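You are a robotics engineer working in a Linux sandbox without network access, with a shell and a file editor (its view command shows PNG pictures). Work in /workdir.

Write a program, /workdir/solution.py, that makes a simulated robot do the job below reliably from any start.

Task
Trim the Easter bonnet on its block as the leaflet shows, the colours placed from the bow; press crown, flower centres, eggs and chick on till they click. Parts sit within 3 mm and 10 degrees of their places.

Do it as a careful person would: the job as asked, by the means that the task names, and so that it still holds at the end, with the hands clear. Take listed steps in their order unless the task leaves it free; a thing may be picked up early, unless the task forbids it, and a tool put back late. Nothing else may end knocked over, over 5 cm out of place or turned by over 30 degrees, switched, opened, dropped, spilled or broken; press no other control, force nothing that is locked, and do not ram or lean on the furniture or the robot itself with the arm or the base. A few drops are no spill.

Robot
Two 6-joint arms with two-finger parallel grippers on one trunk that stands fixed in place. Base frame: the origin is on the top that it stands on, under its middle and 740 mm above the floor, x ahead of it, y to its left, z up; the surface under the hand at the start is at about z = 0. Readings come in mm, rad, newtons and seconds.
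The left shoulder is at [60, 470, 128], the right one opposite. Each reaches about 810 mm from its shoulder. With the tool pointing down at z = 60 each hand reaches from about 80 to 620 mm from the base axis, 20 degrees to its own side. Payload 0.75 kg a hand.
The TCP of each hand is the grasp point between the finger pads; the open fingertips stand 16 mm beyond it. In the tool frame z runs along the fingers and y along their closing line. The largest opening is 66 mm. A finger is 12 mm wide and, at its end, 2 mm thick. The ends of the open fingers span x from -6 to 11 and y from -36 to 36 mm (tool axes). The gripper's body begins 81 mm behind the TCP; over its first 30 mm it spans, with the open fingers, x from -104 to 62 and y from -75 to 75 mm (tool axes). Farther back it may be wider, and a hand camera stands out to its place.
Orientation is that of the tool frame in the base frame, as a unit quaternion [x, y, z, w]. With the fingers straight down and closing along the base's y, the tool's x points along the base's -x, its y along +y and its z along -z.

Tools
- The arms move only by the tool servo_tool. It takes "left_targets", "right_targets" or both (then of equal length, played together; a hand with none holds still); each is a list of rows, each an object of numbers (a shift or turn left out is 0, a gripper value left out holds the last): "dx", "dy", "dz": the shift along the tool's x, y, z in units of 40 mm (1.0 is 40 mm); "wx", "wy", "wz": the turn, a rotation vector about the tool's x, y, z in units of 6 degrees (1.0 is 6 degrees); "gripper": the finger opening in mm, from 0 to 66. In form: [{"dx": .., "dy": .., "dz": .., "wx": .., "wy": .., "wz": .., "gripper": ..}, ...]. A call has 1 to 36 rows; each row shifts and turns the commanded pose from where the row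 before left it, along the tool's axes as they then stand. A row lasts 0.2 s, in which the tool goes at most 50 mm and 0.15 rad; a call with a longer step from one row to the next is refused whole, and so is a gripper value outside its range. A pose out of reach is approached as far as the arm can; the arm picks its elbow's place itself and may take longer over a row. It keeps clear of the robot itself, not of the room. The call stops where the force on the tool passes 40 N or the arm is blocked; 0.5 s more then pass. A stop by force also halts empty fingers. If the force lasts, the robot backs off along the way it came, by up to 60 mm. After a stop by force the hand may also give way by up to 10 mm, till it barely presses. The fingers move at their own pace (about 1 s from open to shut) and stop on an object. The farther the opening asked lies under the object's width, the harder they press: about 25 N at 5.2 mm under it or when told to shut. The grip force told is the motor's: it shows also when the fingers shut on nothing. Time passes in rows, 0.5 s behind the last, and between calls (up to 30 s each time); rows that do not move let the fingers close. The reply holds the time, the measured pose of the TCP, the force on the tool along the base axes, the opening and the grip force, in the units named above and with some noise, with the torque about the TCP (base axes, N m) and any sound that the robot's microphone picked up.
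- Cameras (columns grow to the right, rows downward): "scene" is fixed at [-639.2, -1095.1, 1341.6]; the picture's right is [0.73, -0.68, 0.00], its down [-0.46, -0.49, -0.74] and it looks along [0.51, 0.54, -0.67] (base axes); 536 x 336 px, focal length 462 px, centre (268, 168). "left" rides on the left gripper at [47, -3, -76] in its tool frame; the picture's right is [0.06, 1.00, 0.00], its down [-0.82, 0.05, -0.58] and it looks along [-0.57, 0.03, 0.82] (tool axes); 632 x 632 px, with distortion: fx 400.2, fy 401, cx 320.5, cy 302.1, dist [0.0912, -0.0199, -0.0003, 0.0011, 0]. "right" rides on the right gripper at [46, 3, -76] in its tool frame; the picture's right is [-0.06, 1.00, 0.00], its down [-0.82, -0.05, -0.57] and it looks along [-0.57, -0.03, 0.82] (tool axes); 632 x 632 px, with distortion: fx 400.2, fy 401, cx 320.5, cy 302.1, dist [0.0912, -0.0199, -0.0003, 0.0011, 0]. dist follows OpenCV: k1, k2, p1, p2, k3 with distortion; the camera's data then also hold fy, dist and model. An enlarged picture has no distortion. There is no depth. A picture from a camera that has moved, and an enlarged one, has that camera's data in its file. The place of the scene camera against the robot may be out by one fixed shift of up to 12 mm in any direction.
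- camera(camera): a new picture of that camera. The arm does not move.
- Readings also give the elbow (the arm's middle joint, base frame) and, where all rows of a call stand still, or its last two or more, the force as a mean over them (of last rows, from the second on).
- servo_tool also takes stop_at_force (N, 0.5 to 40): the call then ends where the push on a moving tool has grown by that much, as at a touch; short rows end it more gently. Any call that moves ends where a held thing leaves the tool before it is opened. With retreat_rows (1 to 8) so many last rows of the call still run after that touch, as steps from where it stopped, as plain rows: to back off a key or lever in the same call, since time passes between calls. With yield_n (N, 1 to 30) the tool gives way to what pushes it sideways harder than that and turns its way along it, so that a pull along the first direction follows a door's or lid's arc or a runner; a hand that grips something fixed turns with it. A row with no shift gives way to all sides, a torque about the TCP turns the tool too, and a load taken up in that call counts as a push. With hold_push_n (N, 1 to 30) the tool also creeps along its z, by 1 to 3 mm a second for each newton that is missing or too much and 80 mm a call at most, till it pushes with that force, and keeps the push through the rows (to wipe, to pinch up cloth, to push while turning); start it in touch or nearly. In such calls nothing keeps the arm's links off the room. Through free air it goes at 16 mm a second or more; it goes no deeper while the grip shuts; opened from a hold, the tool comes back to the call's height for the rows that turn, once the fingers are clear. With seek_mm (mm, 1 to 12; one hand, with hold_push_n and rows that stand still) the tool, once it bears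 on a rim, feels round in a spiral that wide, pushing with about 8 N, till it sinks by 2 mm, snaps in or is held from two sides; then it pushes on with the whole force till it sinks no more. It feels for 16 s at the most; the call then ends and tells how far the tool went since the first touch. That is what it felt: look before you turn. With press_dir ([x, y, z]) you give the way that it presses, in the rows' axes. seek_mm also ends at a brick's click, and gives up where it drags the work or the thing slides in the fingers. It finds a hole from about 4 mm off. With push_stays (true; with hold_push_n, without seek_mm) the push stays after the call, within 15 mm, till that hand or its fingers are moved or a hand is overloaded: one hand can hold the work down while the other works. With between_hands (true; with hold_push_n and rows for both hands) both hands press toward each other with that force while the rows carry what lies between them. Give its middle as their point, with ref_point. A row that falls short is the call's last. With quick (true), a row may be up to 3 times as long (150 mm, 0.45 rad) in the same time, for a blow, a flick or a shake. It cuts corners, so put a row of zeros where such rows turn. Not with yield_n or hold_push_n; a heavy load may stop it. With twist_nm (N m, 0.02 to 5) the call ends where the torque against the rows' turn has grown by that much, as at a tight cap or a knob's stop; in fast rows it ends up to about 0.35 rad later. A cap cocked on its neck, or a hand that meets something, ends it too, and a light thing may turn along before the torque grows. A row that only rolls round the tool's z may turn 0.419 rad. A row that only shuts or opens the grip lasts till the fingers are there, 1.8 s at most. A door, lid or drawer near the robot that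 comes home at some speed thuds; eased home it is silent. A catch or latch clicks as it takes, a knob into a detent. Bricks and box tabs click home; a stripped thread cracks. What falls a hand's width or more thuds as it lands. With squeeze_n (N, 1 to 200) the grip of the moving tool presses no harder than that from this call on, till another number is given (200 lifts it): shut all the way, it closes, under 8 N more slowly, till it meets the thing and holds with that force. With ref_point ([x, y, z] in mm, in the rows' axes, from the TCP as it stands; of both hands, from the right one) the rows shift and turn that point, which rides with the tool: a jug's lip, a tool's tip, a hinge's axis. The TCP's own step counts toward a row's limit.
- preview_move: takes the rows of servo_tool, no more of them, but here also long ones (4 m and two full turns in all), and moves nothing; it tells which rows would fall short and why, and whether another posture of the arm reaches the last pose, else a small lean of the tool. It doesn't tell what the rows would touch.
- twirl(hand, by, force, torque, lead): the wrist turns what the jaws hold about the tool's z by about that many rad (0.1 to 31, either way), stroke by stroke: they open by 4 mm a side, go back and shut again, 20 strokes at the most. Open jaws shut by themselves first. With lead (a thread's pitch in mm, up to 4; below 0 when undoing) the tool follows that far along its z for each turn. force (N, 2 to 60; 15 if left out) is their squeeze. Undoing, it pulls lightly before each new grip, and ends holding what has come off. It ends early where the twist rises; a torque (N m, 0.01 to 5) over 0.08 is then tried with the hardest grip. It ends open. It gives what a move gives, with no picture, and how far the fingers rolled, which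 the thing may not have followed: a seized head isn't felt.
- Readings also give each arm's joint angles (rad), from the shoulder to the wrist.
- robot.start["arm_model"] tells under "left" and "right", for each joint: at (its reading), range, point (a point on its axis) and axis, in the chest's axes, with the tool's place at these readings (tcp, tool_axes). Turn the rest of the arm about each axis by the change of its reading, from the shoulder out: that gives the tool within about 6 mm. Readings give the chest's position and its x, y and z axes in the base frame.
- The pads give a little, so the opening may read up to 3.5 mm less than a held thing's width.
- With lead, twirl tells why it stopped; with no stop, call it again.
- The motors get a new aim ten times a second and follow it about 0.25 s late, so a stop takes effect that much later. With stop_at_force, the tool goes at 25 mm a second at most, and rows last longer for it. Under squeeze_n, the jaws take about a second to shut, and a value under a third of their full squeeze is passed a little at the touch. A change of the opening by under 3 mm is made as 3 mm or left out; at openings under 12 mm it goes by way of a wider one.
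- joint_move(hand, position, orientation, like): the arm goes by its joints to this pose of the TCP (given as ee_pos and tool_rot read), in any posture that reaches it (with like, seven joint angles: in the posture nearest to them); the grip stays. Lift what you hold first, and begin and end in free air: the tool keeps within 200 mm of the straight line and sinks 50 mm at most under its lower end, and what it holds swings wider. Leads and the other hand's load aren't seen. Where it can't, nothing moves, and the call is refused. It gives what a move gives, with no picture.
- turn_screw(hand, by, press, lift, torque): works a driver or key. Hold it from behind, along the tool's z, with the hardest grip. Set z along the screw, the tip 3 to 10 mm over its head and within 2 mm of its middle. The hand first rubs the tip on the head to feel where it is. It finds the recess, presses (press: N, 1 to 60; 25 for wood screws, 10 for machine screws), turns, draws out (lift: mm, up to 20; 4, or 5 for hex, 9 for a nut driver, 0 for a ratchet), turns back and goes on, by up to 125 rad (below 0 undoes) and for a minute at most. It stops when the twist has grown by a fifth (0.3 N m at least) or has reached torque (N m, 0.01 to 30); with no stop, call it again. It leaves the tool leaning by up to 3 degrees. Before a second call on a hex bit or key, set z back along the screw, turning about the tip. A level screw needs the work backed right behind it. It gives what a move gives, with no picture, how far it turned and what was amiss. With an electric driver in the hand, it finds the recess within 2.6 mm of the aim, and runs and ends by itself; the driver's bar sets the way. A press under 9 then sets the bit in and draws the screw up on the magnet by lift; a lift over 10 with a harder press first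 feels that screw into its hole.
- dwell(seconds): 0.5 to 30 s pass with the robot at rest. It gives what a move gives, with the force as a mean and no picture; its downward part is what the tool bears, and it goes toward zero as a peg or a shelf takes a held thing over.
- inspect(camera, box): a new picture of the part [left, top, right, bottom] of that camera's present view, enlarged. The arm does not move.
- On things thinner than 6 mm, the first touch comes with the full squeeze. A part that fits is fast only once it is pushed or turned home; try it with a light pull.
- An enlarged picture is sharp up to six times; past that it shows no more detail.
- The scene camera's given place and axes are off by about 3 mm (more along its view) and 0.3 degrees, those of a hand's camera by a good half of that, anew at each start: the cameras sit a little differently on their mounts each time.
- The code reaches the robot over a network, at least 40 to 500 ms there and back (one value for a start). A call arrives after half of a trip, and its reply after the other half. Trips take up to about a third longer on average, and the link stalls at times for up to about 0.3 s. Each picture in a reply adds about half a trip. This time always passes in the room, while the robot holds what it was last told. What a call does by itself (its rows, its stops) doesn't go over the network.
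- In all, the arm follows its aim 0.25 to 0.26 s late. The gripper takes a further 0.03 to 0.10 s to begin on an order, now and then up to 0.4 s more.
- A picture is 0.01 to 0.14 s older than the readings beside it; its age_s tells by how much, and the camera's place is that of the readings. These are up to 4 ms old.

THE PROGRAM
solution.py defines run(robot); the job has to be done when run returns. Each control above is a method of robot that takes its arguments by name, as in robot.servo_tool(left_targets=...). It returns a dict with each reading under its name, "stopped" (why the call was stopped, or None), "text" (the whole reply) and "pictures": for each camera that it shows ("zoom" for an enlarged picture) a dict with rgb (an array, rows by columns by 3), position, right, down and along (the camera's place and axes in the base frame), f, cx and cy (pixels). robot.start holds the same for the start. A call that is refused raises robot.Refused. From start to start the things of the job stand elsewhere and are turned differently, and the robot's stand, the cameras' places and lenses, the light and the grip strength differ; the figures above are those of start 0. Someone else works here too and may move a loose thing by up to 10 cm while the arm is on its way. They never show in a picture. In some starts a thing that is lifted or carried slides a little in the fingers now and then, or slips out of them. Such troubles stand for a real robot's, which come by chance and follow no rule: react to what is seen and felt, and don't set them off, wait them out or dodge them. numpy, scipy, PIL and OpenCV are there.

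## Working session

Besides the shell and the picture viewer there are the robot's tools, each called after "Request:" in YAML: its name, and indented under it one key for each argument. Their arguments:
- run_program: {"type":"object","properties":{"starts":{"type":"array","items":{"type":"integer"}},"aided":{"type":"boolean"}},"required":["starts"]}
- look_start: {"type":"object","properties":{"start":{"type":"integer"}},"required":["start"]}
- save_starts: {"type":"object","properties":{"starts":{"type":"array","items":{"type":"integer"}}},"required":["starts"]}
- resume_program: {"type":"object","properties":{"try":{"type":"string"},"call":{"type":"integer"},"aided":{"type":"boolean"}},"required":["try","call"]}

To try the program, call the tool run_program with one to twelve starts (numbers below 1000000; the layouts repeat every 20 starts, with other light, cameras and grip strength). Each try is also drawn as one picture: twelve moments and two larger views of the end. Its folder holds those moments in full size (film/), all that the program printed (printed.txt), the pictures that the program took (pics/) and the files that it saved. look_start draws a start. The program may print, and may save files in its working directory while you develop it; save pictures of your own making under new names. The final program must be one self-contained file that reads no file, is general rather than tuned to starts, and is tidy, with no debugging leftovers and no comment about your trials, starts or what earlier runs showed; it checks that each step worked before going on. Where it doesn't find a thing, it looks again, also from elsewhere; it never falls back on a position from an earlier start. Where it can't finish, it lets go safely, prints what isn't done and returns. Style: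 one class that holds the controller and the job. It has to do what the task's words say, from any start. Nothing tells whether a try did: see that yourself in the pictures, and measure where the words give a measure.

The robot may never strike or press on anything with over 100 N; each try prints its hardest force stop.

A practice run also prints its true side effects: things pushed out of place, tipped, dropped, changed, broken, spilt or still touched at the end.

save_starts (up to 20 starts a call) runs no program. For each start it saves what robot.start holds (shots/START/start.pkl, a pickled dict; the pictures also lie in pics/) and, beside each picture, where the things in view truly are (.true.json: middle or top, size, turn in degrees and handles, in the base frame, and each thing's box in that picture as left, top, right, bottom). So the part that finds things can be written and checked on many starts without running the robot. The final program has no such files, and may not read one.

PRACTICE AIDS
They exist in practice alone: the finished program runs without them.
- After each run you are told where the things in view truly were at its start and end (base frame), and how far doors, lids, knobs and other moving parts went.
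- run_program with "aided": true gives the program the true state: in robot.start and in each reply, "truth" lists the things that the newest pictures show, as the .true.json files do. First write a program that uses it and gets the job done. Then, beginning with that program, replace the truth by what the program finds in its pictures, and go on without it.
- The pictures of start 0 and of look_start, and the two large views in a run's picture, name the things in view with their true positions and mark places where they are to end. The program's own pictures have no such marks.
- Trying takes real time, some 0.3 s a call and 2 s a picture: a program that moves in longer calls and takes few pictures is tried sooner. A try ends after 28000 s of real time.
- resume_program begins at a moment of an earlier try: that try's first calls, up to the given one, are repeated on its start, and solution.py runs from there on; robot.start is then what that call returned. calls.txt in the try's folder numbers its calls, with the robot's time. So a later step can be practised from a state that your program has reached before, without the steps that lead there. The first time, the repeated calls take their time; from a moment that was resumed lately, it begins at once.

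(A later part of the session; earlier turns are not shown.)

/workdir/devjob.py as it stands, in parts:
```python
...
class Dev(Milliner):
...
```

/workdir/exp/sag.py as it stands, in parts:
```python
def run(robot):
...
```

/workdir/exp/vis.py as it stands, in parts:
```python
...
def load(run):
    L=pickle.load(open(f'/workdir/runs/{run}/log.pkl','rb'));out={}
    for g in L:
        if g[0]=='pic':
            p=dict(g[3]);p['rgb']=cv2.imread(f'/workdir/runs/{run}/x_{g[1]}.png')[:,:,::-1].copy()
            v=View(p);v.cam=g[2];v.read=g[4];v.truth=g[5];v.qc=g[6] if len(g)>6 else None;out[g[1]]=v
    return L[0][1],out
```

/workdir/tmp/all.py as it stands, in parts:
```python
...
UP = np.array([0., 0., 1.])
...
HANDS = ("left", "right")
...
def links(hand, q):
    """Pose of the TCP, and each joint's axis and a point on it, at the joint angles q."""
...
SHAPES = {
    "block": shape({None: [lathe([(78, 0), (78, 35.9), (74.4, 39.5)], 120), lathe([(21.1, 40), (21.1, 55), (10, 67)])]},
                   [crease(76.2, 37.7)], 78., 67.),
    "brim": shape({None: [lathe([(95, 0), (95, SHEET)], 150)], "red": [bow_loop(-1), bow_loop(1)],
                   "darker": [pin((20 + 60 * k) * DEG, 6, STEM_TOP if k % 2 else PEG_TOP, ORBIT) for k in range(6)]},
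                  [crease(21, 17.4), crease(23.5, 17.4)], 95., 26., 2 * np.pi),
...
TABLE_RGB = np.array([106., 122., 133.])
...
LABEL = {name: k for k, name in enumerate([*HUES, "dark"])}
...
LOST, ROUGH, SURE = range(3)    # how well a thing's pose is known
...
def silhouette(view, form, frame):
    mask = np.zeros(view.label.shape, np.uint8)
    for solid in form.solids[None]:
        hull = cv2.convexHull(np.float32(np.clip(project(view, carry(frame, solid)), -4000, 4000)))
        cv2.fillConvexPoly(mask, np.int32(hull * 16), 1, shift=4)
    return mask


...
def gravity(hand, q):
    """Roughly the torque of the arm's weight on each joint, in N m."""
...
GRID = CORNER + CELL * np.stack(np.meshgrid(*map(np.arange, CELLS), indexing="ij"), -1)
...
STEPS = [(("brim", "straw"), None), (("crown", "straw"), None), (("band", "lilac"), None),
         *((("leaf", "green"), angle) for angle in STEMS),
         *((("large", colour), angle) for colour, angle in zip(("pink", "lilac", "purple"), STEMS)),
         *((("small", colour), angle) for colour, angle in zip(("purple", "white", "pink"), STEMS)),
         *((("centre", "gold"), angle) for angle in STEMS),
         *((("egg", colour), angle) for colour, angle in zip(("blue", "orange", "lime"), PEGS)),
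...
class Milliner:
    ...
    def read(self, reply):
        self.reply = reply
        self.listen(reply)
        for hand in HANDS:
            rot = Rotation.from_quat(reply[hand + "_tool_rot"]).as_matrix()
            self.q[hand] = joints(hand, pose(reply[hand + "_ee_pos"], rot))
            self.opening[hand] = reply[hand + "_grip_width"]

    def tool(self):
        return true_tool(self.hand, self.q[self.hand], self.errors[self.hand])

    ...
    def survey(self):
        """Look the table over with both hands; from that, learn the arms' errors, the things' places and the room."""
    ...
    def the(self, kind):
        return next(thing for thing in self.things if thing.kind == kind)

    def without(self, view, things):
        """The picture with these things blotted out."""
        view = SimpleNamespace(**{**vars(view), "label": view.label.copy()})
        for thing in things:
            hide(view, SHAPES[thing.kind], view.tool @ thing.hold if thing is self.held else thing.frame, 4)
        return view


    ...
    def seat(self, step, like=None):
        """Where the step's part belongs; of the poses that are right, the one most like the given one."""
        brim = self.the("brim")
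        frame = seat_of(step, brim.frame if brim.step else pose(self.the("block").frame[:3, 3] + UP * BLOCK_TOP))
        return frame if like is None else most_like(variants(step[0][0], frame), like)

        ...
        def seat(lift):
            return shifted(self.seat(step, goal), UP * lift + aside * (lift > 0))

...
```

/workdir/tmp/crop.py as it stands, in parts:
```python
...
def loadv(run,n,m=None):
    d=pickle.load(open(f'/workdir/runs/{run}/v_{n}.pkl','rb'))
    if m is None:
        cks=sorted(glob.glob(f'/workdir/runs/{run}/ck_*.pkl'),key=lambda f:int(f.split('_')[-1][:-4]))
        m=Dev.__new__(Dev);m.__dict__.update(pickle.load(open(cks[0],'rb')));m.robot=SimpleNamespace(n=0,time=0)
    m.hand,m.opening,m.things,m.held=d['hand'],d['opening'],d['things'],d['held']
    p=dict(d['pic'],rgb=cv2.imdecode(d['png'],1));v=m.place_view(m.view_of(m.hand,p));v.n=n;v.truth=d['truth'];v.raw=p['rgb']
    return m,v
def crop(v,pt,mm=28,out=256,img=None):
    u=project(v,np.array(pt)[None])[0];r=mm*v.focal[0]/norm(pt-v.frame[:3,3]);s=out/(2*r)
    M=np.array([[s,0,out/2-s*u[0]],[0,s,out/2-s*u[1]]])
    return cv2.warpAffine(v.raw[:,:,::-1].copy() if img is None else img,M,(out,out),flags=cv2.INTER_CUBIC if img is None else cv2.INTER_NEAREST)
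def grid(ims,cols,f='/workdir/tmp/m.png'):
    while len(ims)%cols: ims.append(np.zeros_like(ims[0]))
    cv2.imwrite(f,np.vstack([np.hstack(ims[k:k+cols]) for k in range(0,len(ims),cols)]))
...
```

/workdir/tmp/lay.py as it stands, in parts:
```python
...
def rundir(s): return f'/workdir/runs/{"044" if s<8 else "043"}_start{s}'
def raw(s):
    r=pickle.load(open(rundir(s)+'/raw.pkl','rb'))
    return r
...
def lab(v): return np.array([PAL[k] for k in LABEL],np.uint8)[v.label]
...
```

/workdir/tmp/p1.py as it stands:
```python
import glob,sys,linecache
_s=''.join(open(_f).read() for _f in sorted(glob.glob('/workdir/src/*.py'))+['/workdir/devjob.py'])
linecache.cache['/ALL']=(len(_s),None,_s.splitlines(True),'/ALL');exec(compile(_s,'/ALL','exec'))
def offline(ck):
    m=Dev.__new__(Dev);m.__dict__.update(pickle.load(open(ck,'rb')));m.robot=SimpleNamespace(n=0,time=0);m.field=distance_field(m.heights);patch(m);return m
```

Request:
run_program:
  starts: [0,8,2,15,4,3]
  aided: true

```text
start 0: the program crashed; ended at 141 s after 46 calls; force stops 0; side effects: none; picture: runs/051_start0/film.png
truly, at the start (base frame, mm): wooden hat block middle [253.0, -26.0, 34.0], turned -89.0 degrees; bonnet brim middle [215.0, 233.0, 13.0], turned -125.0 degrees; lilac hatband middle [407.0, 190.0, 7.0], turned 14.0 degrees; yarn nest middle [429.0, 322.0, 7.0], turned -105.0 degrees; felt leaf ring middle [224.0, -180.0, 6.0], turned 130.0 degrees; large pink flower middle [371.0, -324.0, 9.0], turned 22.0 degrees; small purple flower middle [451.0, -403.0, 9.0], turned 106.0 degrees; felt leaf ring middle [225.0, -437.0, 6.0], turned -174.0 degrees; large lilac flower middle [290.0, -322.0, 9.0], turned -64.0 degrees; small white flower middle [-4.0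, -188.0, 9.0], turned 127.0 degrees; felt leaf ring middle [204.0, -331.0, 6.0], turned -59.0 degrees; large purple flower middle [373.0, -243.0, 9.0], turned 76.0 degrees; small pink flower middle [1.0, -298.0, 9.0], turned 127.0 degrees; bonnet crown middle [428.0, 85.0, 26.0], turned -80.0 degrees; felt chick middle [378.0, 415.0, 12.0], turned -18.0 degrees; blue felt egg middle [219.0, -118.0, 12.0], turned 70.0 degrees
truly, at the end (base frame, mm): wooden hat block middle [253.0, -26.0, 34.0], turned -89.0 degrees; bonnet brim middle [215.0, 233.0, 13.0], turned -125.0 degrees; lilac hatband middle [407.0, 190.0, 7.0], turned 14.0 degrees; yarn nest middle [429.0, 322.0, 7.0], turned -105.0 degrees; felt leaf ring middle [224.0, -180.0, 6.0], turned 130.0 degrees; large pink flower middle [371.0, -324.0, 9.0], turned 22.0 degrees; small purple flower middle [451.0, -403.0, 9.0], turned 106.0 degrees; felt leaf ring middle [225.0, -437.0, 6.0], turned -174.0 degrees; large lilac flower middle [290.0, -322.0, 9.0], turned -64.0 degrees; small white flower middle [-4.0, -188.0, 9.0], turned 127.0 degrees; large purple flower middle [373.0, -243.0, 9.0], turned 76.0 degrees; small pink flower middle [1.0, -298.0, 9.0], turned 127.0 degrees; bonnet crown middle [428.0, 85.0, 26.0], turned -80.0 degrees; felt chick middle [378.0, 415.0, 12.0], turned -18.0 degrees; blue felt egg middle [219.0, -118.0, 12.0], turned 70.0 degrees; flower centre middle [356.0, -182.0, 8.0], turned -20.0 degrees
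  [46] TEXT ['the left upper arm leant on something, up to 51 N', 'hardest press of base, trunk or arm so far: 50 N', 'stopped in row 18 (left hand): the arm was blocked (upper arm on something outside); the commanded pose is now the measured one'] ['the left upper arm leant on something, up to 51 N', 'hardest press of base, trunk or arm so far', 'stops so far']
Traceback (most recent call last):
  File "solution.py", line 2009, in run
    q0=m.q[m.hand].copy();m.follow(np.linspace(q0,goal,20),26);log('go',q0,goal)
                          ~~~~~~~~^^^^^^^^^^^^^^^^^^^^^^^^^^^^
  File "solution.py", line 1151, in follow
    return self.play(links(self.hand, rows + SAG * weight + ways * (STICK + DRAG * np.abs(weight)))[0], opening, **options)
           ~~~~~~~~~^^^^^^^^^^^^^^^^^^^^^^^^^^^^^^^^^^^^^^^^^^^^^^^^^^^^^^^^^^^^^^^^^^^^^^^^^^^^^^^^^^^^^^^^^^^^^^^^^^^^^^^
  File "solution.py", line 1133, in play
    raise RuntimeError(self.reply["stopped"])
RuntimeError: stopped in row 18 (left hand): the arm was blocked (upper arm on something outside); the commanded pose is now the measured one

start 8: the program ran to its end; ended at 413 s after 132 calls; force stops 0; side effects: none; picture: runs/051_start8/film.png
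truly, at the start (base frame, mm): wooden hat block middle [312.0, 245.0, 34.0], turned -91.0 degrees; bonnet brim middle [330.0, 454.0, 13.0], turned -93.0 degrees; lilac hatband middle [491.0, 397.0, 7.0], turned -178.0 degrees; yarn nest middle [250.0, 622.0, 7.0], turned 163.0 degrees; felt leaf ring middle [242.0, 95.0, 6.0], turned -102.0 degrees; large pink flower middle [378.0, -7.0, 9.0], turned -124.0 degrees; small purple flower middle [397.0, -88.0, 9.0], turned 156.0 degrees; felt leaf ring middle [250.0, -21.0, 6.0], turned -93.0 degrees; large lilac flower middle [304.0, -163.0, 9.0], turned -173.0 degrees; small white flower middle [119.0, 51.0, 9.0], turned -133.0 degrees; felt leaf ring middle [109.0, -83.0, 6.0], turned 54.0 degrees; large purple flower middle [329.0, 109.0, 9.0], turned 92.0 degrees; small pink flower middle [576.0, -123.0, 9.0], turned 71.0 degrees; bonnet crown middle [486.0, 554.0, 26.0], turned 75.0 degrees; felt chick middle [501.0, 630.0, 12.0], turned -90.0 degrees; flower centre middle [522.0, 154.0, 8.0], turned -47.0 degrees
truly, at the end (base frame, mm): wooden hat block middle [312.0, 245.0, 34.0], turned -91.0 degrees; bonnet brim middle [330.0, 454.0, 13.0], turned -93.0 degrees; lilac hatband middle [491.0, 397.0, 7.0], turned -178.0 degrees; felt leaf ring middle [242.0, 95.0, 6.0], turned -102.0 degrees; large pink flower middle [378.0, -7.0, 9.0], turned -124.0 degrees; small purple flower middle [397.0, -88.0, 9.0], turned 156.0 degrees; felt leaf ring middle [250.0, -21.0, 6.0], turned -93.0 degrees; large lilac flower middle [304.0, -163.0, 9.0], turned -173.0 degrees; small white flower middle [119.0, 51.0, 9.0], turned -133.0 degrees; felt leaf ring middle [109.0, -83.0, 6.0], turned 54.0 degrees; large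 purple flower middle [329.0, 109.0, 9.0], turned 92.0 degrees; small pink flower middle [576.0, -123.0, 9.0], turned 71.0 degrees; flower centre middle [522.0, 154.0, 8.0], turned -47.0 degrees; blue felt egg middle [258.0, -36.0, 16.0], turned 116.0 degrees; flower centre middle [168.0, 179.0, 8.0], turned 131.0 degrees; orange felt egg middle [425.0, 66.0, 12.0], turned 88.0 degrees

start 2: the program ran to its end; ended at 413 s after 132 calls; force stops 0; side effects: none; picture: runs/051_start2/film.png
truly, at the start (base frame, mm): wooden hat block middle [339.0, 68.0, 34.0], turned -103.0 degrees; bonnet brim middle [220.0, 348.0, 13.0], turned -92.0 degrees; lilac hatband middle [449.0, 230.0, 7.0], turned -31.0 degrees; yarn nest middle [391.0, 452.0, 7.0], turned -59.0 degrees; felt leaf ring middle [194.0, -85.0, 6.0], turned -80.0 degrees; large pink flower middle [424.0, -306.0, 9.0], turned 20.0 degrees; small purple flower middle [193.0, -156.0, 9.0], turned 179.0 degrees; felt leaf ring middle [101.0, -153.0, 6.0], turned 127.0 degrees; large lilac flower middle [335.0, -261.0, 9.0], turned -73.0 degrees; small white flower middle [155.0, -344.0, 9.0], turned -75.0 degrees; felt leaf ring middle [248.0, -300.0, 6.0], turned -57.0 degrees; large purple flower middle [173.0, 29.0, 9.0], turned -15.0 degrees; small pink flower middle [346.0, -130.0, 9.0], turned -29.0 degrees; bonnet crown middle [492.0, 399.0, 26.0], turned 147.0 degrees; felt chick middle [431.0, 306.0, 12.0], turned -84.0 degrees; flower centre middle [296.0, -178.0, 8.0], turned 33.0 degrees
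truly, at the end (base frame, mm): wooden hat block middle [339.0, 68.0, 34.0], turned -103.0 degrees; bonnet brim middle [220.0, 348.0, 13.0], turned -92.0 degrees; lilac hatband middle [449.0, 230.0, 7.0], turned -31.0 degrees; yarn nest middle [391.0, 452.0, 7.0], turned -59.0 degrees; felt leaf ring middle [194.0, -85.0, 6.0], turned -80.0 degrees; large pink flower middle [424.0, -306.0, 9.0], turned 20.0 degrees; small purple flower middle [193.0, -156.0, 9.0], turned 179.0 degrees; felt leaf ring middle [101.0, -153.0, 6.0], turned 127.0 degrees; large lilac flower middle [335.0, -261.0, 9.0], turned -73.0 degrees; small white flower middle [155.0, -344.0, 9.0], turned -75.0 degrees; felt leaf ring middle [248.0, -300.0, 6.0], turned -57.0 degrees; large purple flower middle [173.0, 29.0, 9.0], turned -15.0 degrees; small pink flower middle [346.0, -130.0, 9.0], turned -29.0 degrees; bonnet crown middle [492.0, 399.0, 26.0], turned 147.0 degrees; felt chick middle [431.0, 306.0, 12.0], turned -84.0 degrees; flower centre middle [296.0, -178.0, 8.0], turned 33.0 degrees

start 15: the program ran to its end; ended at 404 s after 132 calls; force stops 0; side effects: none; picture: runs/051_start15/film.png
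truly, at the start (base frame, mm): wooden hat block middle [354.0, 43.0, 34.0], turned -93.0 degrees; bonnet brim middle [233.0, 258.0, 13.0], turned 179.0 degrees; lilac hatband middle [486.0, 251.0, 7.0], turned -79.0 degrees; yarn nest middle [357.0, 412.0, 7.0], turned -81.0 degrees; felt leaf ring middle [194.0, -32.0, 6.0], turned -117.0 degrees; large pink flower middle [343.0, -235.0, 9.0], turned -94.0 degrees; small purple flower middle [353.0, -80.0, 9.0], turned -126.0 degrees; felt leaf ring middle [245.0, -201.0, 6.0], turned -88.0 degrees; large lilac flower middle [374.0, -350.0, 9.0], turned 98.0 degrees; small white flower middle [121.0, -29.0, 9.0], turned -165.0 degrees; felt leaf ring middle [92.0, -198.0, 6.0], turned -179.0 degrees; large purple flower middle [422.0, -193.0, 9.0], turned 125.0 degrees; small pink flower middle [466.0, -374.0, 9.0], turned -147.0 degrees; bonnet crown middle [491.0, 93.0, 26.0], turned 16.0 degrees; felt chick middle [391.0, 297.0, 12.0], turned 167.0 degrees; flower centre middle [416.0, -119.0, 8.0], turned 32.0 degrees
truly, at the end (base frame, mm): wooden hat block middle [354.0, 43.0, 34.0], turned -93.0 degrees; bonnet brim middle [233.0, 258.0, 13.0], turned 179.0 degrees; lilac hatband middle [486.0, 251.0, 7.0], turned -79.0 degrees; yarn nest middle [357.0, 412.0, 7.0], turned -81.0 degrees; felt leaf ring middle [194.0, -32.0, 6.0], turned -117.0 degrees; large pink flower middle [343.0, -235.0, 9.0], turned -94.0 degrees; small purple flower middle [353.0, -80.0, 9.0], turned -126.0 degrees; felt leaf ring middle [245.0, -201.0, 6.0], turned -88.0 degrees; large lilac flower middle [374.0, -350.0, 9.0], turned 98.0 degrees; small white flower middle [121.0, -29.0, 9.0], turned -165.0 degrees; felt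 leaf ring middle [92.0, -198.0, 6.0], turned -179.0 degrees; large purple flower middle [422.0, -193.0, 9.0], turned 125.0 degrees; small pink flower middle [466.0, -374.0, 9.0], turned -147.0 degrees; bonnet crown middle [491.0, 93.0, 26.0], turned 16.0 degrees; felt chick middle [391.0, 297.0, 12.0], turned 167.0 degrees; flower centre middle [416.0, -119.0, 8.0], turned 32.0 degrees

start 4: the program ran to its end; ended at 414 s after 132 calls; force stops 0; side effects: none; picture: runs/051_start4/film.png
truly, at the start (base frame, mm): wooden hat block middle [332.0, 36.0, 34.0], turned -90.0 degrees; bonnet brim middle [200.0, 257.0, 13.0], turned -99.0 degrees; lilac hatband middle [484.0, 205.0, 7.0], turned 79.0 degrees; yarn nest middle [377.0, 357.0, 7.0], turned 118.0 degrees; felt leaf ring middle [331.0, -113.0, 6.0], turned -102.0 degrees; large pink flower middle [63.0, -131.0, 9.0], turned -43.0 degrees; small purple flower middle [285.0, -260.0, 9.0], turned -68.0 degrees; felt leaf ring middle [212.0, -219.0, 6.0], turned -93.0 degrees; large lilac flower middle [190.0, -38.0, 9.0], turned -82.0 degrees; small white flower middle [398.0, -329.0, 9.0], turned 76.0 degrees; felt leaf ring middle [124.0, -332.0, 6.0], turned 143.0 degrees; large purple flower middle [354.0, -215.0, 9.0], turned 102.0 degrees; small pink flower middle [410.0, -137.0, 9.0], turned -87.0 degrees; bonnet crown middle [469.0, 93.0, 26.0], turned -100.0 degrees; felt chick middle [375.0, 176.0, 12.0], turned -3.0 degrees; blue felt egg middle [296.0, -345.0, 12.0], turned 63.0 degrees
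truly, at the end (base frame, mm): wooden hat block middle [332.0, 36.0, 34.0], turned -90.0 degrees; bonnet brim middle [200.0, 257.0, 13.0], turned -99.0 degrees; lilac hatband middle [484.0, 205.0, 7.0], turned 79.0 degrees; yarn nest middle [377.0, 357.0, 7.0], turned 118.0 degrees; felt leaf ring middle [331.0, -113.0, 6.0], turned -102.0 degrees; large pink flower middle [63.0, -131.0, 9.0], turned -43.0 degrees; small purple flower middle [285.0, -260.0, 9.0], turned -68.0 degrees; felt leaf ring middle [212.0, -219.0, 6.0], turned -93.0 degrees; large lilac flower middle [190.0, -38.0, 9.0], turned -82.0 degrees; small white flower middle [398.0, -329.0, 9.0], turned 76.0 degrees; felt leaf ring middle [124.0, -332.0, 6.0], turned 143.0 degrees; large purple flower middle [354.0, -215.0, 9.0], turned 102.0 degrees; small pink flower middle [410.0, -137.0, 9.0], turned -87.0 degrees; bonnet crown middle [469.0, 93.0, 26.0], turned -100.0 degrees; felt chick middle [375.0, 176.0, 12.0], turned -3.0 degrees; flower centre middle [524.0, -98.0, 8.0], turned 6.0 degrees

start 3: the program ran to its end; ended at 401 s after 132 calls; force stops 0; side effects: none; picture: runs/051_start3/film.png
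truly, at the start (base frame, mm): wooden hat block middle [326.0, 140.0, 34.0], turned -95.0 degrees; bonnet brim middle [302.0, 361.0, 13.0], turned -106.0 degrees; lilac hatband middle [476.0, 275.0, 7.0], turned -80.0 degrees; yarn nest middle [483.0, 442.0, 7.0], turned 112.0 degrees; felt leaf ring middle [251.0, -21.0, 6.0], turned -84.0 degrees; large pink flower middle [377.0, -107.0, 9.0], turned -100.0 degrees; small purple flower middle [88.0, -86.0, 9.0], turned -65.0 degrees; felt leaf ring middle [105.0, 16.0, 6.0], turned -175.0 degrees; large lilac flower middle [352.0, -190.0, 9.0], turned 0.0 degrees; small white flower middle [417.0, -10.0, 9.0], turned 131.0 degrees; felt leaf ring middle [244.0, -231.0, 6.0], turned -159.0 degrees; large purple flower middle [335.0, -27.0, 9.0], turned -42.0 degrees; small pink flower middle [155.0, -67.0, 9.0], turned -74.0 degrees; bonnet crown middle [462.0, 188.0, 26.0], turned -80.0 degrees; felt chick middle [421.0, 554.0, 12.0], turned 96.0 degrees; flower centre middle [487.0, 349.0, 8.0], turned 132.0 degrees
truly, at the end (base frame, mm): wooden hat block middle [326.0, 140.0, 34.0], turned -95.0 degrees; bonnet brim middle [302.0, 361.0, 13.0], turned -106.0 degrees; lilac hatband middle [476.0, 275.0, 7.0], turned -80.0 degrees; yarn nest middle [483.0, 442.0, 7.0], turned 112.0 degrees; felt leaf ring middle [251.0, -21.0, 6.0], turned -84.0 degrees; large pink flower middle [377.0, -107.0, 9.0], turned -100.0 degrees; small purple flower middle [88.0, -86.0, 9.0], turned -65.0 degrees; felt leaf ring middle [105.0, 16.0, 6.0], turned -175.0 degrees; large lilac flower middle [352.0, -190.0, 9.0], turned 0.0 degrees; small white flower middle [417.0, -10.0, 9.0], turned 131.0 degrees; felt leaf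 ring middle [244.0, -231.0, 6.0], turned -159.0 degrees; large purple flower middle [335.0, -27.0, 9.0], turned -42.0 degrees; small pink flower middle [155.0, -67.0, 9.0], turned -74.0 degrees; bonnet crown middle [462.0, 188.0, 26.0], turned -80.0 degrees; felt chick middle [421.0, 554.0, 12.0], turned 96.0 degrees; blue felt egg middle [278.0, -138.0, 12.0], turned -103.0 degrees
```

```bash
cd /workdir && cat > tmp/t1.py <<'EOF'
import sys,pickle,glob
exec(open('tmp/all.py').read());exec(open('devjob.py').read())
L=pickle.load(open('runs/051_start8/sag.pkl','rb'))
n=2
for h,tag,q0,goal,aim,q in L[:50]:
    n+=1
    if tag=='go' and n>14: 
        t,a,p=links(h,goal);print(n,h,goal,'elbow',p[2],'tcp',t[:3,3])
for s in (8,2,15,4,3):
    L=pickle.load(open(f'runs/051_start{s}/sag.pkl','rb'))
    for hand in HANDS:
        R=[r for r in L if r[0]==hand and r[1]=='go']
        q0,goal,aim,q=(np.array([r[k] for r in R]) for k in (2,3,4,5))
        w=gravity(hand,q);d=np.clip((goal-q0)/0.02,-1,1)
        out=''
        for j in (1,2,3,4):
            A=np.c_[w[:,j],d[:,j]];y=(aim-q)[:,j]*1000
            c=np.linalg.lstsq(A,y,rcond=None)[0];out+=f' j{j} sag {c[0]:6.2f} dir {c[1]:5.2f} res {np.std(y-A@c):.2f} |'
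        print(s,hand[0],out)
        for tag in ('relax','wait','rise'):
            R=[r for r in L if r[0]==hand and r[1]==tag]
            print('     ',tag,np.array([(links(hand,r[5])[0]-links(hand,r[2])[0])[2,3] for r in R]).round(1))
print(w.min(0),w.max(0))
EOF
python tmp/t1.py
```

```text
15 left [-0.84  0.25  1.46  0.    1.03  0.59] elbow [147.3  372.12 404.29] tcp [397.56  91.55 180.09]
20 left [-0.74  0.29  1.29  0.    1.4   1.48] elbow [165.51 373.26 398.28] tcp [410.27 148.86 198.64]
25 left [-1.12 -0.05  1.78  0.    1.11  0.62] elbow [ 78.98 431.12 430.77] tcp [235.45 110.62 193.08]
30 left [-0.78 -0.17  1.86  0.    1.5   0.75] elbow [ 65.03 465.06 433.76] tcp [270.38 263.42 198.22]
35 left [-1.11 -0.35  2.07 -0.    1.   -1.45] elbow [ 39.63 511.36 430.35] tcp [207.12 171.36 203.96]
40 left [-1.08  0.2   1.45 -0.    1.57 -1.48] elbow [114.62 366.78 410.67] tcp [247.44 115.82 189.38]
45 left [-0.85 -0.42  2.06  0.    1.2  -0.36] elbow [ 14.9  521.06 426.16] tcp [252.07 252.56 213.64]
50 left [-1.3  -0.36  2.01  0.    1.38  1.37] elbow [ 46.77 518.1  429.75] tcp [131.67 209.38 207.  ]
8 l  j1 sag  -2.22 dir -2.33 res 2.71 | j2 sag  -3.38 dir -1.42 res 4.67 | j3 sag  -7.89 dir  1.19 res 2.32 | j4 sag  -4.01 dir -0.60 res 4.19 |
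      relax [ 0.  -0.8  0.2 -0.1 -0.8 -0.2 -0.1 -0.2 -0.1 -0. ]
      wait [ 0.2  0.3 -0.1  0.   0.8  0.5 -0.1  0.2 -0.   0.2]
      rise [29.8 28.4 29.2 29.4 29.1 31.2 27.9 28.7 29.4 29.7]
8 r  j1 sag  -2.45 dir -0.96 res 3.26 | j2 sag  -3.11 dir -0.39 res 5.06 | j3 sag -20.77 dir -1.18 res 2.43 | j4 sag   7.71 dir -0.01 res 3.31 |
      relax [-0.2  0.1 -0.2  0.   0.  -0.1 -0.1 -0.1 -0.1 -0.1]
      wait [ 0.   0.4 -0.1  0.1 -0.1  0.5  0.1 -0.   0.3 -0. ]
      rise [27.8 29.3 29.1 29.4 28.4 27.1 29.7 29.8 30.2 31.7]
2 l  j1 sag  -2.44 dir  0.41 res 3.05 | j2 sag  -2.96 dir  0.53 res 4.96 | j3 sag   0.78 dir  0.19 res 2.82 | j4 sag  -5.04 dir -0.77 res 3.49 |
      relax [ 0.6 -1.  -0.  -0.2 -0.3 -0.2 -0.3 -0.1 -0.1 -0.1]
      wait [-0.   0.6 -0.1  0.   0.1  0.1 -0.1  0.1 -0.  -0.1]
      rise [28.3 29.6 28.2 30.1 27.3 28.9 28.7 28.3 31.1 28.6]
2 r  j1 sag  -2.48 dir -1.75 res 2.96 | j2 sag  -2.62 dir -1.04 res 4.71 | j3 sag -23.65 dir -1.30 res 1.98 | j4 sag  -1.59 dir  0.22 res 3.16 |
      relax [-0.1 -0.2  0.1  0.5  0.1 -0.  -0.1 -0.  -0.1 -0.4]
      wait [ 0.4  0.3 -0.2 -0.2 -0.1  0.4  0.   0.3  0.1  0.2]
      rise [31.  30.4 28.7 28.5 28.7 29.8 27.3 30.6 29.2 28.2]
15 l  j1 sag  -2.40 dir -0.20 res 3.49 | j2 sag  -2.94 dir -1.72 res 6.12 | j3 sag -16.26 dir -0.95 res 2.14 | j4 sag  -6.30 dir -0.50 res 4.39 |
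      relax [ 0.6 -0.2 -0.3  0.   0.  -0.2 -0.1 -0.1 -2.9  0. ]
      wait [-0.1  0.5  0.   0.2  0.2 -0.  -0.1  0.1  0.1  0.1]
      rise [30.1 30.1 29.  29.4 29.2 31.  30.1 31.  33.2 30.3]
15 r  j1 sag  -2.43 dir  0.18 res 4.02 | j2 sag  -2.81 dir  0.11 res 5.54 | j3 sag  -4.34 dir  1.25 res 2.44 | j4 sag   4.86 dir  0.76 res 3.60 |
      relax [-1.  -0.1  0.1  0.1  0.  -0.2 -1.4 -0.5 -0.5 -0.2]
      wait [ 0.4  0.4 -0.2 -0.1  0.2  0.  -0.   0.   0.1  0. ]
      rise [29.6 28.6 27.1 29.  30.6 30.2 30.5 30.2 30.6 30.3]
4 l  j1 sag  -2.43 dir -1.15 res 4.11 | j2 sag  -2.70 dir -0.24 res 5.46 | j3 sag  -2.39 dir  0.88 res 1.81 | j4 sag  -4.28 dir  1.28 res 4.33 |
      relax [ 0.2 -0.6  0.1 -0.4 -0.3 -0.3 -0.2  0.  -2.1 -0.3]
      wait [-0.1  0.2 -0.   0.   0.4  0.3 -0.1 -0.3  0.3 -0.1]
      rise [29.7 30.9 28.6 28.7 29.6 30.  28.  28.7 30.9 27.9]
4 r  j1 sag  -2.33 dir -1.43 res 3.28 | j2 sag  -3.29 dir -1.40 res 4.64 | j3 sag -21.22 dir -0.91 res 2.26 | j4 sag   7.26 dir -1.37 res 3.71 |
      relax [ 0.1 -0.8 -0.  -0.1 -0.5  0.1 -0.1  0.1 -0.5 -0. ]
      wait [-0.4 -0.1 -0.2  0.  -0.1  0.3 -0.   0.  -0.1  0.2]
      rise [31.  29.9 28.  29.1 28.7 26.2 28.5 29.4 28.2 29.2]
3 l  j1 sag  -2.29 dir -0.66 res 2.79 | j2 sag  -3.29 dir  0.24 res 3.90 | j3 sag -18.63 dir -1.45 res 2.57 | j4 sag  -4.49 dir -0.60 res 3.21 |
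      relax [ 0.1  0.1  0.5 -0.1  0.3 -0.1 -0.1 -0.2 -1.2  0. ]
      wait [ 0.2  0.1 -0.3  0.1 -0.1  0.1  0.2  0.  -0.   0. ]
      rise [30.5 28.7 29.9 30.5 30.4 29.5 30.6 30.  29.5 30.1]
3 r  j1 sag  -2.42 dir -0.12 res 3.29 | j2 sag  -2.83 dir -0.24 res 4.89 | j3 sag  -1.03 dir  0.17 res 1.53 | j4 sag  -7.83 dir  0.70 res 3.02 |
      relax [-0.1 -0.3 -0.6 -0.1 -0.1  0.4  0.   0.1 -0.7 -0.1]
      wait [ 0.3  0.4  0.2 -0.1  0.   0.   0.   0.3  0.1 -0.1]
      rise [29.4 30.2 30.  30.3 30.2 29.  30.2 31.  30.3 29.8]
[ 0.    2.14  3.64 -0.24 -0.16  0.  ] [0.   7.74 4.15 0.26 0.3  0.  ]
```

View /workdir/runs/051_start0/film.png

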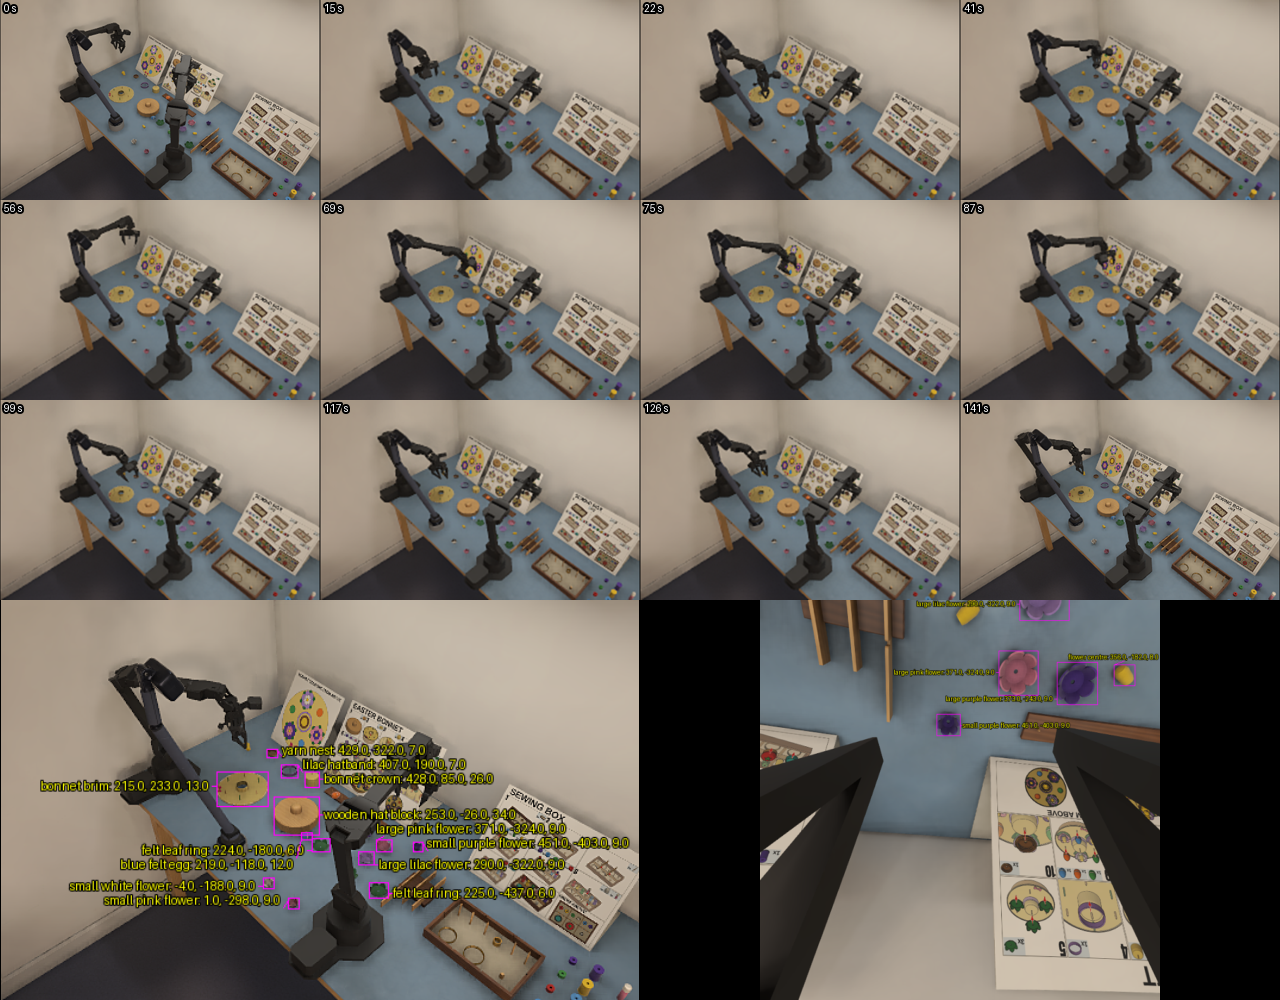

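```bash
cd /workdir && cat tmp/lay.py tmp/s1.py; cat runs/050_start14/calls.txt | tail -3; ls runs/050_start14; (timeout 200 python -X faulthandler -c "
import faulthandler,sys;faulthandler.dump_traceback_later(150,exit=True);sys.argv=['x','14'];exec(open('tmp/s1.py').read())" 2>&1 | tail -30)
```

```text
import sys;sys.argv_=sys.argv;sys.argv=sys.argv[:1]
exec(open('/workdir/tmp/p1.py').read());sys.argv=sys.argv_
def rundir(s): return f'/workdir/runs/{"044" if s<8 else "043"}_start{s}'
def raw(s):
    r=pickle.load(open(rundir(s)+'/raw.pkl','rb'))
    return r
NAMES={'block':'block','brim':'brim','crown':'crown','hatband':'band','nest':'nest','leaf':'leaf','large':'large','small':'small','centre':'centre','chick':'chick','egg':'egg'}
def truth(s):
    out=[]
    r=raw(s)
    for tr in [r['start'].get('truth')]+[x[3] for x in r['raw']]:
        for t in tr or []:
            c=np.array(t.get('centre',t.get('top')))
            if not any(o['name']==t['name'] and norm(o['c']-c)<8 for o in out): out.append(dict(t,c=c))
    return out
def kind_of(name): return next((v for k,v in NAMES.items() if k in name.split()),None)
def mapimg(m,sc=2):
    h=m.heights
    im=cv2.applyColorMap(np.uint8(np.clip(h,0,100)*2.5),cv2.COLORMAP_BONE)
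    im=cv2.resize(im,None,fx=sc,fy=sc,interpolation=cv2.INTER_NEAREST)
    px=lambda p:tuple(int(v) for v in ((np.array(p[:2])-CORNER)/CELL*sc+sc/2)[::-1])
    for t in m.things:
        for x,y,r,top,_ in posts_of(t): cv2.circle(im,px((x,y)),int(r/CELL*sc),(0,255,255) if t.kind in ROLLING else (0,200,0),1)
    cv2.circle(im,px(m.the('block').frame[:2,3]),int(95/CELL*sc),(0,0,255),1)
    return im[int((-80-CORNER[0])/CELL*sc):int((680-CORNER[0])/CELL*sc),int((-600-CORNER[1])/CELL*sc):int((850-CORNER[1])/CELL*sc)][::-1,::-1].copy()
if __name__=='__main__':
  for s in range(20):
    m=offline(rundir(s)+'/ck_54.pkl');T=truth(s)
    off=np.median([t['c']-middle(th.kind,th.frame) for t in T for th in m.things if th.kind==kind_of(t['name']) and norm(t['c']-middle(th.kind,th.frame))<30],0)
    print('start',s,len(m.things),'offset',off)
    for t in T:
        k=kind_of(t['name'])
        if not k: print('   other',t['name'],t['c'],t.get('size')) if s<0 else 0;continue
        d=[(norm(t['c']-off*[1,1,0]-middle(k,th.frame)),th) for th in m.things if th.kind==k]
        e,th=min(d,key=lambda x:x[0],default=(99,None))
        if e>4 or (t['c'][2]>13.5 and k in ROLLING) or (k=='centre' and t['c'][2]>9): print('   ',t['name'],t['c'],t.get('tilt'),'err %.1f'%e,th and middle(k,th.frame)+off*[1,1,0],th and round(tilt(th.frame)/DEG))
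    cv2.imwrite(f'tmp/map{s}.png',mapimg(m))
PAL={"table":(133,122,106),"white":(255,255,255),"blue":(255,120,0),"purple":(150,30,90),"lilac":(230,150,200),"pink":(170,130,255),"red":(30,0,220),"orange":(0,130,255),"brown":(40,60,110),"wood":(100,160,210),"straw":(120,220,230),"gold":(0,200,255),"green":(40,110,20),"lime":(40,220,100),"dark":(0,0,0)}
def lab(v): return np.array([PAL[k] for k in LABEL],np.uint8)[v.label]
def pics(s):
    return [(h,dict(p,rgb=cv2.imdecode(png,1))) for h,p,png,_ in raw(s)['raw']]
__name__='x';exec(open('/workdir/tmp/lay.py').read())
for s in map(int,sys.argv[1:]):
    r=raw(s);P=iter(pics(s));t0=time.time()
    m=Dev(SimpleNamespace(start=r['start'],Refused=KeyError))
    m.follow=lambda *a,**k:None;m.picture=lambda:next(P)[1]
    old=offline(rundir(s)+'/ck_54.pkl');m.q,m.command,m.opening=old.q,old.command,old.opening
    m.survey();del m.follow,m.picture
    m.calls=54;d={k:v for k,v in m.__dict__.items() if k not in('robot','field')};d['reply']=old.reply;d['heights']=np.float32(m.heights)
    pickle.dump(d,open(f'/workdir/tmp/ck{s}.pkl','wb'))
    T=truth(s)
    off=np.median([t['c']-middle(th.kind,th.frame) for t in T for th in m.things if th.kind==kind_of(t['name']) and norm(t['c']-middle(th.kind,th.frame))<30],0)
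    print('start',s,'lost',[t.sort for t in m.things if t.known==LOST],'offset',off,'%.0fs'%(time.time()-t0))
    for t in T:
        k=kind_of(t['name'])
        if not k: continue
        d=[(norm(t['c']-off*[1,1,0]-middle(k,th.frame)),th) for th in m.things if th.kind==k]
        e,th=min(d,key=lambda x:x[0],default=(99,None))
        if e>6: print('   ',t['name'],t['c'],t.get('tilt'),'err %.1f'%e,th and middle(k,th.frame)+off*[1,1,0],th and round(tilt(th.frame)/DEG),flush=True)
52 136.2 s servo_tool
53 136.3 s camera
54 140.4 s servo_tool
calls.txt
film
film.png
pics
printed.txt
solution.py
start 14 lost [('egg', 'orange')] offset [-6.91  0.73  0.29] 36s
```

```bash
cd /workdir && ls runs/050_start14/pics | tr '\n' ' '; cat runs/050_start14/pics/004_left.json 2>/dev/null | head -c 900; cat tmp/p1.py | head -20; ls -la runs/050_start14/
```

```text
000_left.json 000_left.png 000_right.json 000_right.png 000_scene.json 000_scene.png 004_left.json 004_left.png 007_left.json 007_left.png 009_left.json 009_left.png 012_left.json 012_left.png 015_left.json 015_left.png 018_left.json 018_left.png 020_left.json 020_left.png 025_left.json 025_left.png 028_left.json 028_left.png 030_left.json 030_left.png 033_left.json 033_left.png 036_left.json 036_left.png 040_right.json 040_right.png 042_right.json 042_right.png 045_right.json 045_right.png 048_right.json 048_right.png 051_right.json 051_right.png 054_right.json 054_right.png 056_right.json 056_right.png 060_right.json 060_right.png 063_right.json 063_right.png 065_right.json 065_right.png 067_right.json 067_right.png 070_right.json 070_right.png {"position": [319.6, 421.9, 390.5], "right": [0.1158, 0.9932, 0.0053], "down": [0.8854, -0.1057, 0.4526], "along": [0.4502, -0.0476, -0.8916], "f": 400.2, "cx": 320.5, "cy": 302.1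, "fy": 401.0, "dist": [0.0912, -0.0199, -0.0003, 0.0011, 0], "model": "radial", "age_s": 0.047}import glob,sys,linecache
_s=''.join(open(_f).read() for _f in sorted(glob.glob('/workdir/src/*.py'))+['/workdir/devjob.py'])
linecache.cache['/ALL']=(len(_s),None,_s.splitlines(True),'/ALL');exec(compile(_s,'/ALL','exec'))
def offline(ck):
    m=Dev.__new__(Dev);m.__dict__.update(pickle.load(open(ck,'rb')));m.robot=SimpleNamespace(n=0,time=0);m.field=distance_field(m.heights);patch(m);return m
total 1608
drwxr-xr-x   4 agent agent    4096 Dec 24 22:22 .
drwxr-xr-x 109 agent agent    4096 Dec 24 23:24 ..
-rw-r--r--   1 agent agent    1039 Jan  1  1970 calls.txt
drwxr-xr-x   2 agent agent    4096 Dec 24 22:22 film
-rw-r--r--   1 agent agent 1510289 Jan  1  1970 film.png
drwxr-xr-x   2 agent agent    4096 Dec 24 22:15 pics
-rw-r--r--   1 agent agent       0 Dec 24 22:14 printed.txt
-rw-r--r--   1 agent agent  112264 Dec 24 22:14 solution.py
```

```bash
cd /workdir && cat > tmp/s2.py <<'EOF'
# offline survey from the pictures of a run
__name__='x';exec(open('/workdir/tmp/lay.py').read())
import json,faulthandler,resource;faulthandler.dump_traceback_later(200,exit=True)
def survey_of(run):
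    s=int(run.split('start')[1])%20;r=raw(s)
    def load(f): return dict(json.load(open(f[:-4]+'.json')),rgb=cv2.imread(f)[:,:,::-1].copy())
    F=[f for f in sorted(glob.glob(f'/workdir/runs/{run}/pics/*.png')) if '000_' not in f];P=iter(map(load,F))
    m=Dev(SimpleNamespace(start=r['start'],Refused=KeyError))
    m.follow=lambda *a,**k:None;m.picture=lambda:next(P)
    old=offline(rundir(s)+'/ck_54.pkl');m.q,m.command,m.opening=old.q,old.command,old.opening
    m.survey();return m
t0=time.time();m=survey_of(sys.argv[1]);print(time.time()-t0,resource.getrusage(0).ru_maxrss/1e3,'MB',[t.sort for t in m.things if t.known==LOST])
EOF
timeout 250 python tmp/s2.py 050_start14 2>&1 | tail -30; free -m; cat /sys/fs/cgroup/memory.max /sys/fs/cgroup/memory.events 2>/dev/null
```

```text
29.894315481185913 458.62 MB [('egg', 'orange')]
               total        used        free      shared  buff/cache   available
Mem:            3984         369        3418          13         440        3614
Swap:              0           0           0
```

```bash
cd /workdir && cat > tmp/t1.py <<'EOF'
exec(open('tmp/crop.py').read())
ims=[]
for run,key in (('050_start7',' seat band'),('050_start11',' seat band'),('050_start19','MISHAP')):
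    l=[x for x in open(f'runs/{run}/printed.txt') if key in x][0];n=int(l.split()[0][1:]);print(l.strip()[:120])
    m,v=loadv(run,n);b=m.the('brim').frame[:3,3]+UP*(12 if 'seat' in key else 50)
    ims+=[crop(v,b,50,400),crop(v,b,50,400,lab(v))]
    log=np.log(cv2.GaussianBlur(v.rgb,(0,0),0.7)+8)-np.log(TABLE_RGB+8)
    t=m.the('band');fr=v.tool@t.hold if m.held else m.seat(STEPS[2]);mask=cv2.erode(silhouette(m.without(v,[]),SHAPES['band'],fr),np.ones((5,5)))>0
    for name,k in LABEL.items():
        s=mask&(v.label==k)
        if s.sum()>100: print('  ',name,s.sum(),np.median((log[...,0]-log[...,1])[s]).round(2),np.median((log[...,2]-log[...,1])[s]).round(2),np.median(log.mean(2)[s]).round(2))
grid([ims[k] for k in (0,2,4,1,3,5)],3)
for s in range(20):
    m=pickle.load(open(f'tmp/ck{s}.pkl','rb'));h=m['heights'];print(s,GRID[0,(h==900).all(0),1].min(),end='; ')
EOF
python tmp/t1.py
```

```text
[148 392s l] seat band 0.67 0.59
   white 316 0.28 -0.14 -0.46
   lilac 2197 0.34 0.21 -0.48
   pink 254 0.31 -0.03 -0.49
   brown 296 0.3 -0.25 -0.47
   straw 4767 0.28 -0.61 -0.16
[155 358s l] seat band 0.64 0.53
   white 227 0.29 -0.13 -0.28
   lilac 2223 0.35 0.21 -0.29
   pink 325 0.32 -0.03 -0.37
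   brown 329 0.3 -0.23 -0.32
   straw 4689 0.29 -0.62 -0.33
[151 358s l] MISHAP the part isn't in the fingers as it was ('band', 'lilac') [339.79 -25.22  88.79] @ check_hold:1473 <
   lilac 11607 0.33 0.19 -0.4
   pink 8640 0.37 0.01 -0.91
   brown 996 0.35 -0.19 -1.14
   wood 126 0.33 -0.41 -1.05
   straw 1031 0.25 -0.4 -0.33
   dark 2198 0.32 0.18 -0.68
0 607.5; 1 607.5; 2 642.5; 3 740.0; 4 637.5; 5 737.5; 6 745.0; 7 837.5; 8 835.0; 9 635.0; 10 842.5; 11 732.5; 12 687.5; 13 637.5; 14 835.0; 15 642.5; 16 837.5; 17 930.0; 18 835.0; 19 607.5; 
```

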